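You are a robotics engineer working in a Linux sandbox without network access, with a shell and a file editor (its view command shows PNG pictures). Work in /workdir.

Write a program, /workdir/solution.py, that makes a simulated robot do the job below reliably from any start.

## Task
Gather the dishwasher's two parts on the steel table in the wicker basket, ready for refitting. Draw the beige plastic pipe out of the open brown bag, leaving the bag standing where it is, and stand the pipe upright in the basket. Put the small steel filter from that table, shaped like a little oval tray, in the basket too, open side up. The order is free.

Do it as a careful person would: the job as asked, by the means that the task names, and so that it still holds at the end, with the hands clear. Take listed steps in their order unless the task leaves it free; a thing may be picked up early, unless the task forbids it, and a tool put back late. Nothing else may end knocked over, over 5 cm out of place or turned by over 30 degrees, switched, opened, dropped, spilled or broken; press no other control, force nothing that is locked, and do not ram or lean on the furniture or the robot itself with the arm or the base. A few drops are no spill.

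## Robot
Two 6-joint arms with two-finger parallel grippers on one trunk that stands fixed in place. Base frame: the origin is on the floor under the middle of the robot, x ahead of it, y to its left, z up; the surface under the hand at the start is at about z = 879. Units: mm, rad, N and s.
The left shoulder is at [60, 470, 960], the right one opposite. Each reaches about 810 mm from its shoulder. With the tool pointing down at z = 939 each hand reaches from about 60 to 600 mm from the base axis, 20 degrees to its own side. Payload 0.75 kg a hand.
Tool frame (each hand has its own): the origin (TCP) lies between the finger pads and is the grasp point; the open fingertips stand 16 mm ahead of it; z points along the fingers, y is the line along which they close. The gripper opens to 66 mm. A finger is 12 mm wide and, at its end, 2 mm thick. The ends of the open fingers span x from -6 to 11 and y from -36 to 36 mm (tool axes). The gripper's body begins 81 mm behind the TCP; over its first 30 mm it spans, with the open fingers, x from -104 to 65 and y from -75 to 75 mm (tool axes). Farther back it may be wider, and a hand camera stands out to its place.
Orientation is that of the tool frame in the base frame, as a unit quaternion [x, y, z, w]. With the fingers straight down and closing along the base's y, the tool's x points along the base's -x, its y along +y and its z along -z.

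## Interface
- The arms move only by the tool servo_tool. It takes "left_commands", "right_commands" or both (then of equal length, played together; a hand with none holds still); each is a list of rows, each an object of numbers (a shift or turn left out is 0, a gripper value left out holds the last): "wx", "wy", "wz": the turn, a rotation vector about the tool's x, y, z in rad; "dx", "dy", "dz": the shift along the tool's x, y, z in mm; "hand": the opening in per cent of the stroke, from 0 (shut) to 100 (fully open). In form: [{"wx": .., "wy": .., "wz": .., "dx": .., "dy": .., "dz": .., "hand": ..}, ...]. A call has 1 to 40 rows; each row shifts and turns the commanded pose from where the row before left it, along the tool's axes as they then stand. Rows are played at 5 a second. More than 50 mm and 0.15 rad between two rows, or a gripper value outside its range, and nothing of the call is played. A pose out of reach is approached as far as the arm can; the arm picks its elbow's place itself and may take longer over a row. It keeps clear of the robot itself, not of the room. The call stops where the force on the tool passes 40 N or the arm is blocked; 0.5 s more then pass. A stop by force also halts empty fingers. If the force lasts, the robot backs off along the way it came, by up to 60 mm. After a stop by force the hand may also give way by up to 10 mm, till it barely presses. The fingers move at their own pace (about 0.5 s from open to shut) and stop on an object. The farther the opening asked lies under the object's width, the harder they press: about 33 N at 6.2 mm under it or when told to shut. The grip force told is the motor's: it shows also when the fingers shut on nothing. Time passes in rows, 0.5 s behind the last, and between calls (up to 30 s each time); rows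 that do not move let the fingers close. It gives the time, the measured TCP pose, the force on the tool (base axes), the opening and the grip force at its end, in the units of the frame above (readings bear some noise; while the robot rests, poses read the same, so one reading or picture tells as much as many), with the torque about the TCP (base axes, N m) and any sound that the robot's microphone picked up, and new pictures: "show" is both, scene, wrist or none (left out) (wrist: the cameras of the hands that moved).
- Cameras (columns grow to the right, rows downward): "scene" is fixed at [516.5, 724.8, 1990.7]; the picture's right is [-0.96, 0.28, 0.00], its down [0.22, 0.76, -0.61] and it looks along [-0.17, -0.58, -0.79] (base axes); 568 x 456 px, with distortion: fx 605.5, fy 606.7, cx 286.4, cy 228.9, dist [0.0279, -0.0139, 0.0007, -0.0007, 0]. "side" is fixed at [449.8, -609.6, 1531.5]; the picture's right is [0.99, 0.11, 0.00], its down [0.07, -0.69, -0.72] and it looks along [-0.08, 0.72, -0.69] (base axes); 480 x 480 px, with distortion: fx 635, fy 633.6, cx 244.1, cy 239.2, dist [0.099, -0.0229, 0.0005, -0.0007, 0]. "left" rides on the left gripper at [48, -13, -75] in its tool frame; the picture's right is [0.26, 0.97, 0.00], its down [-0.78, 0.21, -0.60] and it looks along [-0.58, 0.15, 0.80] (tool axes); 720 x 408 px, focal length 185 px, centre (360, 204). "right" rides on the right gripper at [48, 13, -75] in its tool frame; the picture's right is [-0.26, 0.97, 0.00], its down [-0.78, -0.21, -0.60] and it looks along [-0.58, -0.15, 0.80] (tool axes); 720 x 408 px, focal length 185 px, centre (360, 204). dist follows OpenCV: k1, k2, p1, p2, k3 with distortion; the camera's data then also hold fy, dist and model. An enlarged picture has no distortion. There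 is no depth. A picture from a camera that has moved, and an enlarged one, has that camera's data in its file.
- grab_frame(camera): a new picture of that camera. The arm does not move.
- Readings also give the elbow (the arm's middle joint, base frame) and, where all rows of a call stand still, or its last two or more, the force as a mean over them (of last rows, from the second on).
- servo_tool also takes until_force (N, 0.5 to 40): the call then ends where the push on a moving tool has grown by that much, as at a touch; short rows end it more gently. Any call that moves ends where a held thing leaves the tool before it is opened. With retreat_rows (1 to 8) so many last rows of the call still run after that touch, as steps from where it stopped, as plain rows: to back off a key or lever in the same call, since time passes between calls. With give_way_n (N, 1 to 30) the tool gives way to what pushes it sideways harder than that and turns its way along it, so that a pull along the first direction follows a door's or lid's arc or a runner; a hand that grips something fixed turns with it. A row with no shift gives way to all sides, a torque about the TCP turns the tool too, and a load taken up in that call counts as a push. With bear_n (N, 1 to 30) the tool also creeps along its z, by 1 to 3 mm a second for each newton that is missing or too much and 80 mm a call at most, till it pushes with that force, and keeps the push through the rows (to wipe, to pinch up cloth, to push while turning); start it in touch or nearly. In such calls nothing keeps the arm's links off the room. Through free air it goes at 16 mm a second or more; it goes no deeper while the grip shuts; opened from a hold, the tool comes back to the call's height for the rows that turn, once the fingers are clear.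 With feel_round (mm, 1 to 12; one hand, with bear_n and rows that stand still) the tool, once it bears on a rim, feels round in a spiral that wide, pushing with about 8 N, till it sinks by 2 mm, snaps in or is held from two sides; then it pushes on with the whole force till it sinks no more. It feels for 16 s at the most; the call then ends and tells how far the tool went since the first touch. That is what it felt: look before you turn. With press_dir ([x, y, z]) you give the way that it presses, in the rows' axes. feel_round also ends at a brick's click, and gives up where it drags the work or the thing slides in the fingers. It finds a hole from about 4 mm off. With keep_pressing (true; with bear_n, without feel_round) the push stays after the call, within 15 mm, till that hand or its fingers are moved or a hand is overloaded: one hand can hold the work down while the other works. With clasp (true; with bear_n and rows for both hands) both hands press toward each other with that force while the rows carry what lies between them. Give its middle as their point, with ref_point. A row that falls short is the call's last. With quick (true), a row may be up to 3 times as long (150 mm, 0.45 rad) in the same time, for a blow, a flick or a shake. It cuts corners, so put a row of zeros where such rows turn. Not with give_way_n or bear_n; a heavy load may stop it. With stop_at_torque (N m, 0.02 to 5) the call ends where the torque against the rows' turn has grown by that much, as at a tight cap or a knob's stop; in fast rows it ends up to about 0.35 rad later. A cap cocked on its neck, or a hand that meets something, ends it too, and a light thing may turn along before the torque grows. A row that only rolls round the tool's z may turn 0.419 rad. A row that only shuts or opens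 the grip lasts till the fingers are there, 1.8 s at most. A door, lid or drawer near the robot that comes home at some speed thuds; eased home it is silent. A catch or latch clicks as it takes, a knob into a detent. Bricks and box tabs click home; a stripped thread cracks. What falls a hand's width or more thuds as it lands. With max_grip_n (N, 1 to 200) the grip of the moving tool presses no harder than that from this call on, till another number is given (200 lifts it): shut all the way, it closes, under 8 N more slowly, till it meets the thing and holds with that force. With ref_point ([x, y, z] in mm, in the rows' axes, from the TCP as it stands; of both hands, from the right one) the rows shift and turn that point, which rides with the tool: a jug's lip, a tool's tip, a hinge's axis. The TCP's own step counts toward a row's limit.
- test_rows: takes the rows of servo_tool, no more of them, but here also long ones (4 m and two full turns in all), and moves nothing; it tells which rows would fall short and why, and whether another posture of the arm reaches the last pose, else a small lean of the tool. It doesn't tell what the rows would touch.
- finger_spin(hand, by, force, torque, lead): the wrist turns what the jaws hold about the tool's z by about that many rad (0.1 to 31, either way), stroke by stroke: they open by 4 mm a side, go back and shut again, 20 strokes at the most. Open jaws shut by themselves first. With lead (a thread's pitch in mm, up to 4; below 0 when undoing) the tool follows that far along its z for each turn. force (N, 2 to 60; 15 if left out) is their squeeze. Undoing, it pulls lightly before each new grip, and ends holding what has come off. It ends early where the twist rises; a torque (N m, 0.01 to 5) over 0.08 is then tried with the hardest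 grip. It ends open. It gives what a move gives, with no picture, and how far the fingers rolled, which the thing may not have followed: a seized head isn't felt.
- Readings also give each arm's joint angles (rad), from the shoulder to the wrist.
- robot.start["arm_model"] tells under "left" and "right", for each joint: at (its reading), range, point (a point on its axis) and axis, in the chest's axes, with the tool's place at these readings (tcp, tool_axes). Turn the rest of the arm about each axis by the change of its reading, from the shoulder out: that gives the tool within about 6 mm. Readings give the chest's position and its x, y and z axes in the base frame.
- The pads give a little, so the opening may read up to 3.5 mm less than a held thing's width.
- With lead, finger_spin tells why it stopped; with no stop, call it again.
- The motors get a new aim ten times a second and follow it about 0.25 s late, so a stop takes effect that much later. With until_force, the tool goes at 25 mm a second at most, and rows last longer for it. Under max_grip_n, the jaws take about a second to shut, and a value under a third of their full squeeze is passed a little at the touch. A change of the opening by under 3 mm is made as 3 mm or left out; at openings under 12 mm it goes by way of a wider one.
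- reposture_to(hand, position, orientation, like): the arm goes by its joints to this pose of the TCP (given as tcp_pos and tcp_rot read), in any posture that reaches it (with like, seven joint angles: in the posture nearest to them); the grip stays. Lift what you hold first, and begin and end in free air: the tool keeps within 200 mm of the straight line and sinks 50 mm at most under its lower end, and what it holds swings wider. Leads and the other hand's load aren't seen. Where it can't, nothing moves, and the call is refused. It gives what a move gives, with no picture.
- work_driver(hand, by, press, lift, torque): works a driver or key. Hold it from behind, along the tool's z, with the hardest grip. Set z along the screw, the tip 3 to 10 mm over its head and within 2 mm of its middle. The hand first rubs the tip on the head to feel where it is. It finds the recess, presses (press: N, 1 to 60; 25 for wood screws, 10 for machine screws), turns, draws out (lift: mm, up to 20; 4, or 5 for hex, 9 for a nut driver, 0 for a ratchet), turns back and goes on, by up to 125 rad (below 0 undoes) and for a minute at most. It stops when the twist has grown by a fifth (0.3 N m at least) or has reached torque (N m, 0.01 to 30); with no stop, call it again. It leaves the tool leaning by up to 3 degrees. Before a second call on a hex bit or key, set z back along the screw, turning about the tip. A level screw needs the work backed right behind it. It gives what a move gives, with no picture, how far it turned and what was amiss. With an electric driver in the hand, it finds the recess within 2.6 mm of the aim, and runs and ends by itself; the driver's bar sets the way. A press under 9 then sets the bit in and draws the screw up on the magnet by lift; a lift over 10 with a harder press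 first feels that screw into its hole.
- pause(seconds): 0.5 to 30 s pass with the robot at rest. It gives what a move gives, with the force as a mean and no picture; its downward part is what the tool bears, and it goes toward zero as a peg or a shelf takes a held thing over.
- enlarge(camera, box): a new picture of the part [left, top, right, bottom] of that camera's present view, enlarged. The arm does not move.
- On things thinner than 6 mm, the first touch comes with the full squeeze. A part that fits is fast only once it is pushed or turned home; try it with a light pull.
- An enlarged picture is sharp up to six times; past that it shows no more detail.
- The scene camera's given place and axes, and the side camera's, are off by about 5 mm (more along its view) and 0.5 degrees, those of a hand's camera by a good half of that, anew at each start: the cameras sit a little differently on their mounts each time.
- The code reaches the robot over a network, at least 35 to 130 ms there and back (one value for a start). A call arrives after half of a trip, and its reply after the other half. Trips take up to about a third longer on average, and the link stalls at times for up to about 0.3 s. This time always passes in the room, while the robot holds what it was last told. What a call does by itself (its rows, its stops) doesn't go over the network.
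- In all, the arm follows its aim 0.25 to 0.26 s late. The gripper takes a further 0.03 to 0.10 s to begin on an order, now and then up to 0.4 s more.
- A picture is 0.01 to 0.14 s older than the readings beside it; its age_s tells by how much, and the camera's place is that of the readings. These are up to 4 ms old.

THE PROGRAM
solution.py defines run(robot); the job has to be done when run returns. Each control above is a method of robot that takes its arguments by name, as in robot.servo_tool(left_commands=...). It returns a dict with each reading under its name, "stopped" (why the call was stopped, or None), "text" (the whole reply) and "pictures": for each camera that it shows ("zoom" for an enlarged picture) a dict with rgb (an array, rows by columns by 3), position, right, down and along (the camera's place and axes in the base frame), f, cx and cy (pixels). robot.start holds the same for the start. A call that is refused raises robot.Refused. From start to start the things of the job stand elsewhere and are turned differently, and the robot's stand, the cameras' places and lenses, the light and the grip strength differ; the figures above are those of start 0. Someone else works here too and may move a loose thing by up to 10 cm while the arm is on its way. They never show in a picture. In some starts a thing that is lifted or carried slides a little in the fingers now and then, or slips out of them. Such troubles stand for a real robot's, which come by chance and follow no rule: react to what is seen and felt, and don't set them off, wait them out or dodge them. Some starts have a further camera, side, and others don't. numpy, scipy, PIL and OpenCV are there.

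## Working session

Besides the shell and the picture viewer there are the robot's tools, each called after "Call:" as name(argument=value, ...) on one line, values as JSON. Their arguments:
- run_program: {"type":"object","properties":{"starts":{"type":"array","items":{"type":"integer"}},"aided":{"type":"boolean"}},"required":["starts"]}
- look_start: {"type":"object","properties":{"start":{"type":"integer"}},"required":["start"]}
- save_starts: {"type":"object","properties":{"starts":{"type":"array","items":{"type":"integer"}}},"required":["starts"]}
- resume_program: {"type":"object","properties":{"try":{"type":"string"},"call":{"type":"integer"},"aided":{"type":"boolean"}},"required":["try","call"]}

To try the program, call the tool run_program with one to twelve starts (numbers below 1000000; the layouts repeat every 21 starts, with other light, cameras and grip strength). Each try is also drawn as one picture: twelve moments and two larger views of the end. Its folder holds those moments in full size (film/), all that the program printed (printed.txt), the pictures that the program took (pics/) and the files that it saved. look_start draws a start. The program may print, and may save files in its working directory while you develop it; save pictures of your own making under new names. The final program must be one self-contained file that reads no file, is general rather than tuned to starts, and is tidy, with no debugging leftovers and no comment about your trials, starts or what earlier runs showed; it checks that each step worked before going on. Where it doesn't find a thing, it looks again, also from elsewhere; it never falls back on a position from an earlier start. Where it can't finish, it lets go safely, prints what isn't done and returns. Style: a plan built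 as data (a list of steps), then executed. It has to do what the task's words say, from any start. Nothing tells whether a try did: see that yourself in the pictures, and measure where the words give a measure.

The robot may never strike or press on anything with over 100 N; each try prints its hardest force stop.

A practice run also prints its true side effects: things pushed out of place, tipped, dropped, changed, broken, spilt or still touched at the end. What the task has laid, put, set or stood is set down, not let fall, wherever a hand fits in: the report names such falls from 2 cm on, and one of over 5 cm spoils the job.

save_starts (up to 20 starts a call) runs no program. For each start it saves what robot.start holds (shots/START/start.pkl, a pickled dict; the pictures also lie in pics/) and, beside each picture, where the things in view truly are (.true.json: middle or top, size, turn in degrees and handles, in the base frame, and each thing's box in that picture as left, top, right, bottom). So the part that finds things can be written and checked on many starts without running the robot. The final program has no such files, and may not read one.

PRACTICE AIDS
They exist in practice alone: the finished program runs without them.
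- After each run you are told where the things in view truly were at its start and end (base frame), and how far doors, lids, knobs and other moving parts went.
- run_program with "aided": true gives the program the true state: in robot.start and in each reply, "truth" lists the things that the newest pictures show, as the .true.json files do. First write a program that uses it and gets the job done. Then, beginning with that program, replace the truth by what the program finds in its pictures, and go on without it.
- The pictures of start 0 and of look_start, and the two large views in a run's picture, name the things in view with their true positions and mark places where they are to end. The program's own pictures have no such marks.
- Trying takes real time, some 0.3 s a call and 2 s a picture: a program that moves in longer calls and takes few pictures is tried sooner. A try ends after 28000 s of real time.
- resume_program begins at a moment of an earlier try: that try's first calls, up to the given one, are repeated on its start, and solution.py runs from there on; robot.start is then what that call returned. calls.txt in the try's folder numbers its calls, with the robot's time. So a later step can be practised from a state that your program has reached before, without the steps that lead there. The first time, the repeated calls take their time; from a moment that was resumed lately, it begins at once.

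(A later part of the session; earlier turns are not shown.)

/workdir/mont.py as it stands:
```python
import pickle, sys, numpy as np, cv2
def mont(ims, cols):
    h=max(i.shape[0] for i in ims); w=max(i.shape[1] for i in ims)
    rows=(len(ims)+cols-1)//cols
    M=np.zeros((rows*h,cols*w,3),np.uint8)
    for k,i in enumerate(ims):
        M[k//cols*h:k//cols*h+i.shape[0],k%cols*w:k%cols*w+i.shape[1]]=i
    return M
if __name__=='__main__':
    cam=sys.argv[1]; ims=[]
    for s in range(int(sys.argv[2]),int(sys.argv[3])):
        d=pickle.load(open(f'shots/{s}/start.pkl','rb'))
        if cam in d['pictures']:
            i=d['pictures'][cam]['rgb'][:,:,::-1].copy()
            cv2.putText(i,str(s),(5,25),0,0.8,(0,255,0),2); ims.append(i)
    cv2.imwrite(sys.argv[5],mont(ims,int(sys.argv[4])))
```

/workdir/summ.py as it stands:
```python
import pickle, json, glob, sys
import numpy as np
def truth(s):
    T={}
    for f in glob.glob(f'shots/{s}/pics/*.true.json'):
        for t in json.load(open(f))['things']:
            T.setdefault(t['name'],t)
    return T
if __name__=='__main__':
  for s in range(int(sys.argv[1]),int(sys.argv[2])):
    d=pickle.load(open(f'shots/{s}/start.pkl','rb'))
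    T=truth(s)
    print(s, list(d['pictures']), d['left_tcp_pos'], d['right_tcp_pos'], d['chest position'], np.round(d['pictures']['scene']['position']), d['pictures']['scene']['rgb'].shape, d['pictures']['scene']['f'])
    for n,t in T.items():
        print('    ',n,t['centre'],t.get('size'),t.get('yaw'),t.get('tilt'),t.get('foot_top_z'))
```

View /workdir/view/a.png

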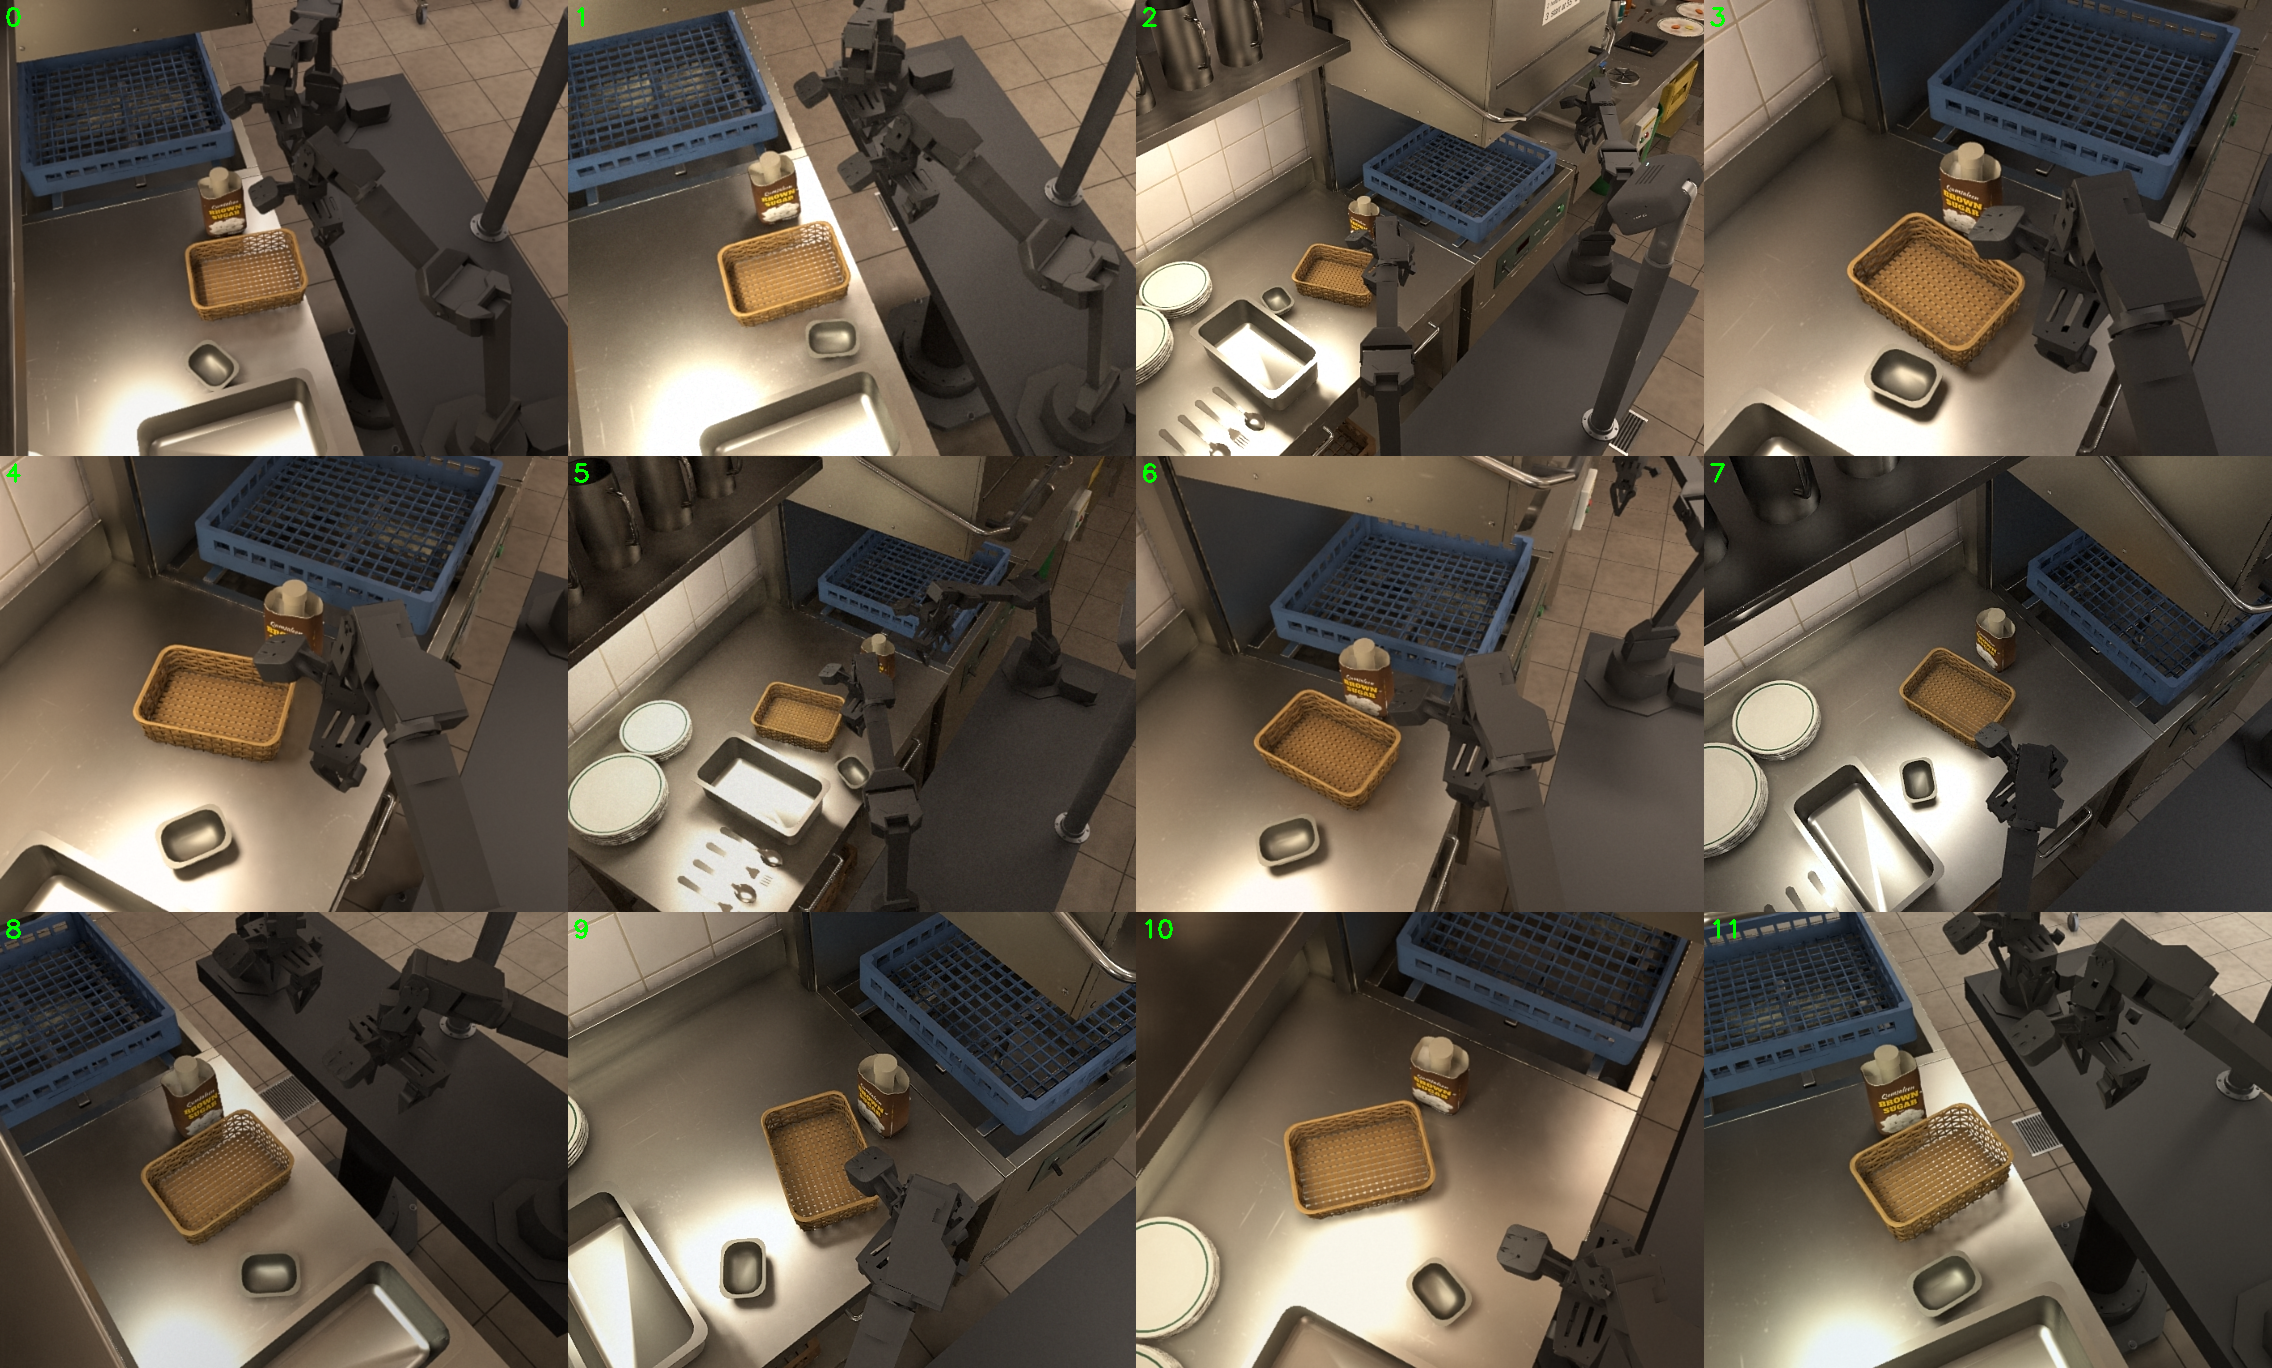

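View /workdir/view/b.png

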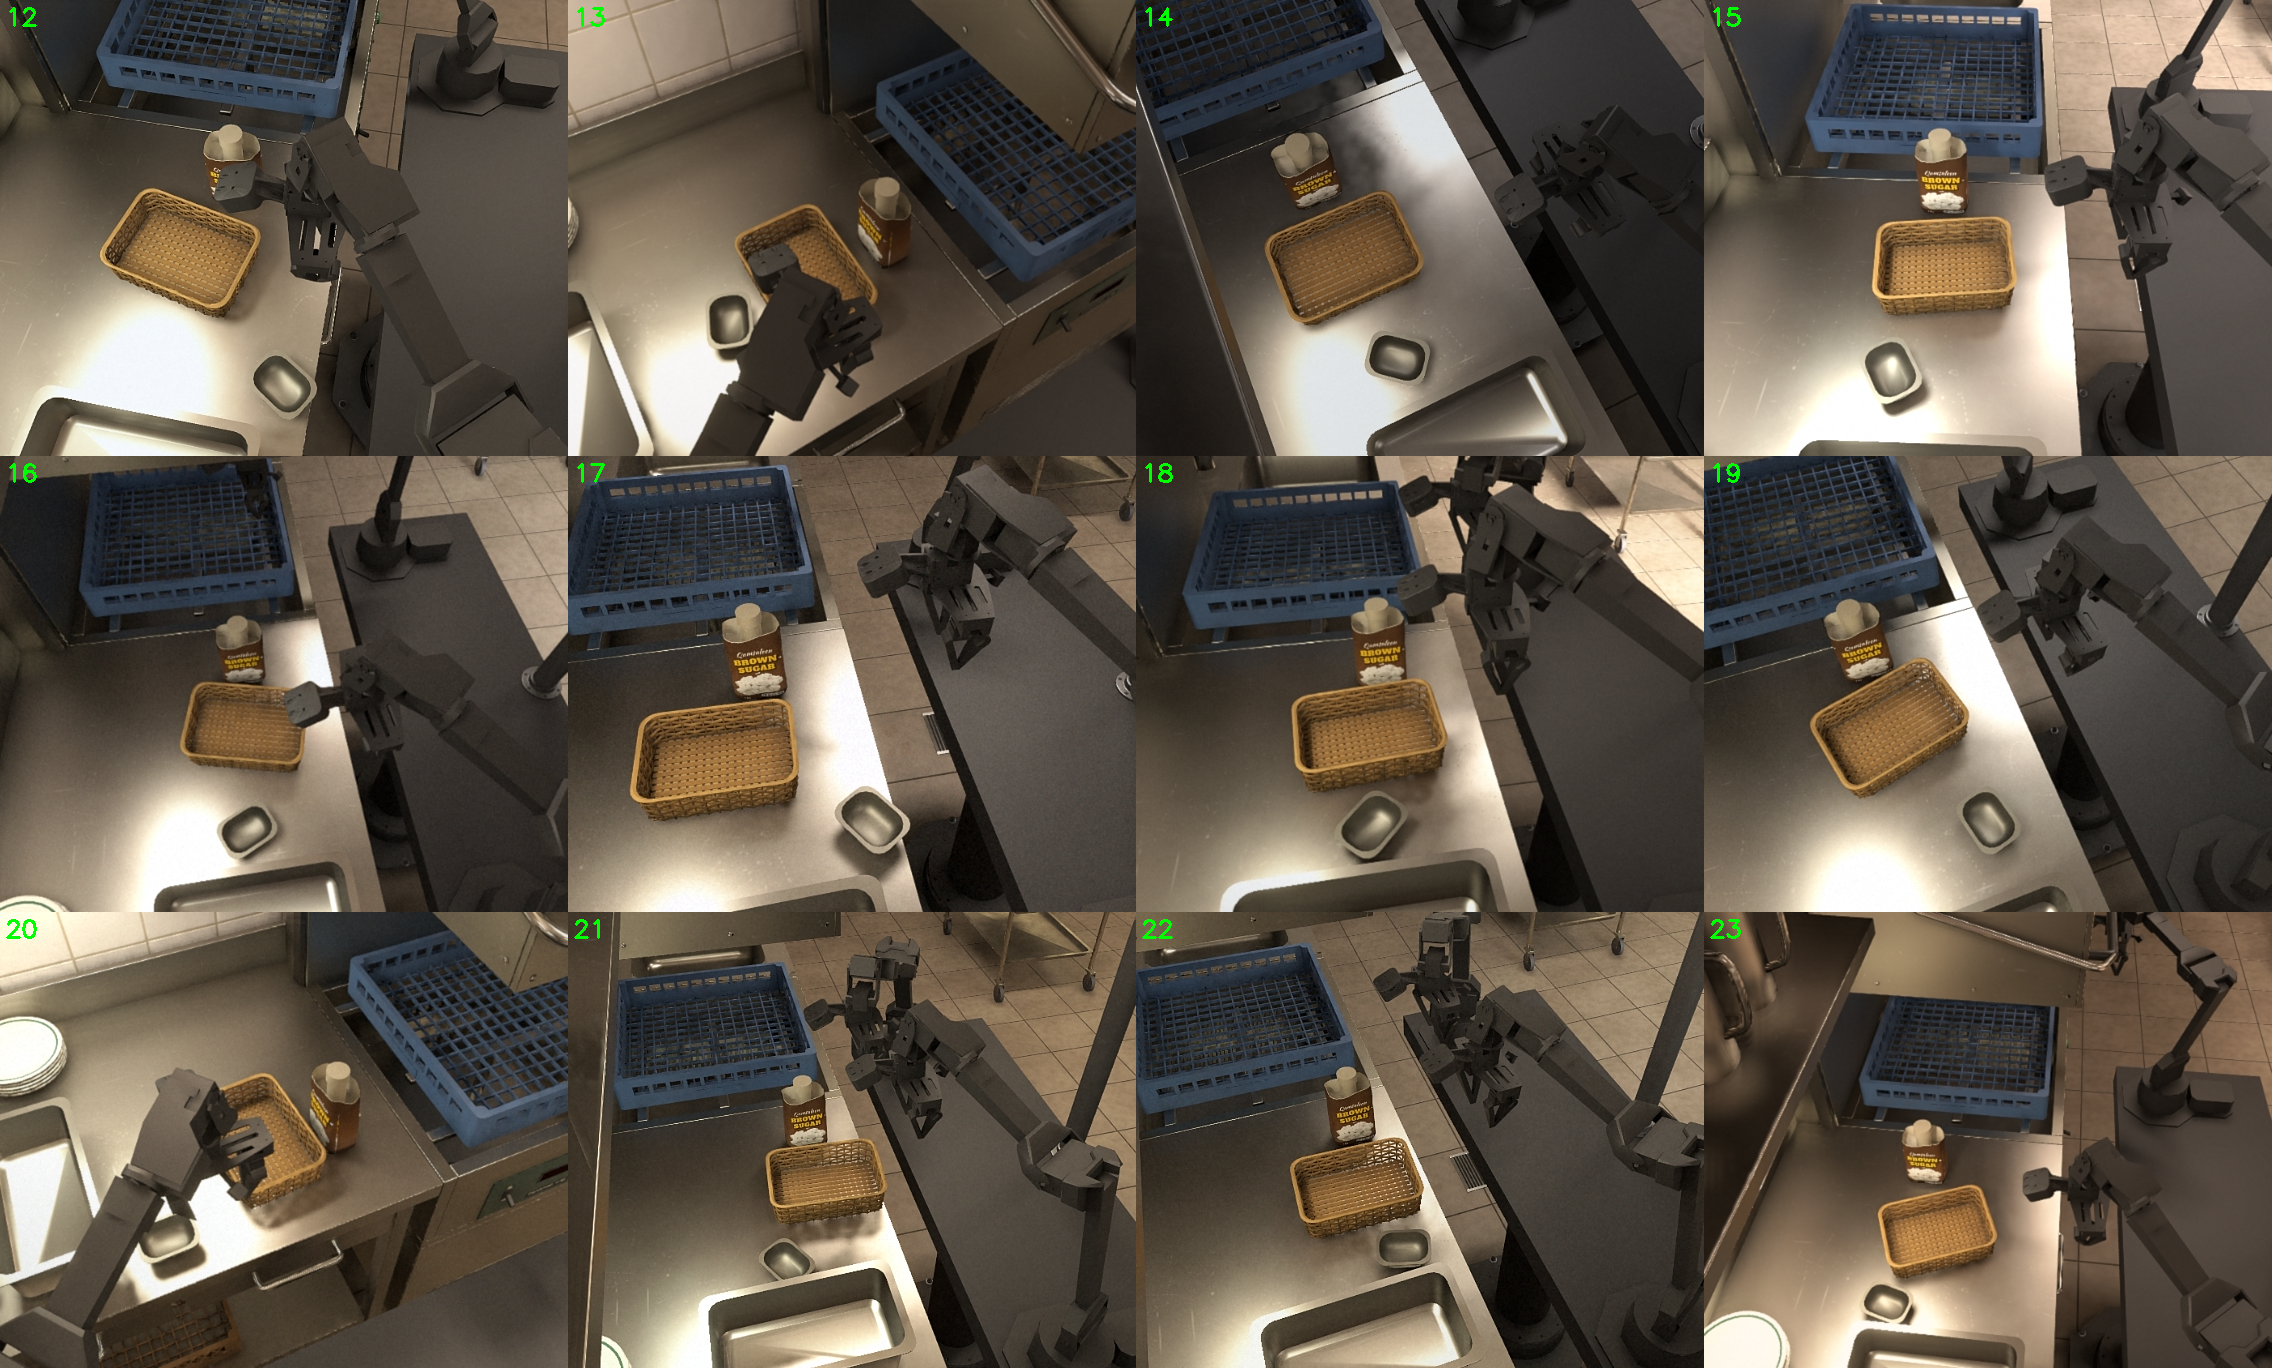

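```bash
cd /workdir; python3 mont.py side 0 20 5 view/a.png; python3 mont.py left 0 12 3 view/b.png; python3 summ.py 24 40 | grep '^[0-9]'
```

```text
24 ['scene', 'right', 'left', 'side'] [307.3, 177.0, 1140.6] [432.2, -752.0, 1131.5] [0.0, 0.0, 959.9] [ 484.  582. 1606.] (456, 568, 3) 565.1
25 ['scene', 'right', 'left', 'side'] [296.4, 194.1, 1141.3] [446.3, -741.3, 1123.3] [-0.1, 0.2, 960.0] [ 361.  555. 1758.] (456, 568, 3) 561.9
26 ['scene', 'right', 'left', 'side'] [261.2, 125.8, 1141.0] [273.5, -96.5, 1140.3] [-0.1, -0.1, 959.9] [ -25.  699. 1969.] (456, 568, 3) 605.5
27 ['scene', 'right', 'left', 'side'] [270.9, 103.8, 1139.9] [194.9, -697.7, 1135.6] [0.0, -0.0, 960.2] [ 513.  458. 1791.] (456, 568, 3) 590.3
28 ['scene', 'right', 'left', 'side'] [264.7, 120.1, 1140.0] [268.4, -111.9, 1140.2] [-0.1, 0.1, 960.0] [ 347.  513. 1714.] (456, 568, 3) 554.3
29 ['scene', 'right', 'left', 'side'] [310.2, 171.7, 1140.4] [216.9, -682.8, 1136.5] [-0.0, -0.1, 960.1] [ 450.  538. 1768.] (456, 568, 3) 570.6
30 ['scene', 'right', 'left', 'side'] [258.3, 133.1, 1141.0] [461.1, -740.1, 1117.7] [0.0, -0.0, 960.1] [ 110.  416. 1827.] (456, 568, 3) 605.5
31 ['scene', 'right', 'left', 'side'] [298.3, 192.4, 1140.9] [395.7, -470.3, 1036.5] [-0.0, -0.0, 959.8] [ 433.  466. 1802.] (456, 568, 3) 522.3
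32 ['scene', 'right', 'left', 'side'] [307.7, 175.7, 1140.8] [198.6, -697.9, 1133.1] [0.0, -0.0, 960.0] [ -48. -673. 1843.] (456, 568, 3) 398.9
33 ['scene', 'right', 'left', 'side'] [288.6, 205.9, 1141.4] [395.9, -470.2, 1036.9] [-0.1, -0.2, 960.0] [ 464.  785. 2001.] (456, 568, 3) 605.5
34 ['scene', 'right', 'left', 'side'] [267.6, 112.3, 1140.9] [412.3, -781.4, 1132.7] [0.1, -0.1, 960.0] [  87.  199. 1870.] (456, 568, 3) 605.5
35 ['scene', 'right', 'left', 'side'] [271.7, 102.9, 1139.7] [383.7, -806.9, 1135.5] [0.1, -0.0, 960.0] [ 405.  377. 1823.] (456, 568, 3) 605.5
36 ['scene', 'right', 'left', 'side'] [303.6, 182.7, 1141.2] [217.6, -687.1, 1128.4] [-0.1, 0.0, 960.0] [ 627.  771. 2059.] (456, 568, 3) 605.5
37 ['scene', 'right', 'left', 'side'] [305.2, 181.2, 1141.2] [395.4, -469.9, 1036.7] [-0.1, 0.1, 960.1] [ -21. -644. 1633.] (456, 568, 3) 568.7
38 ['scene', 'right', 'left', 'side'] [295.4, 196.0, 1140.5] [396.2, -470.9, 1036.5] [-0.2, -0.0, 960.1] [ 717.  444. 1684.] (456, 568, 3) 605.5
39 ['scene', 'right', 'left', 'side'] [306.0, 179.1, 1141.1] [442.6, -738.2, 1133.2] [-0.0, -0.0, 959.9] [ 646.  678. 2073.] (456, 568, 3) 605.5
```

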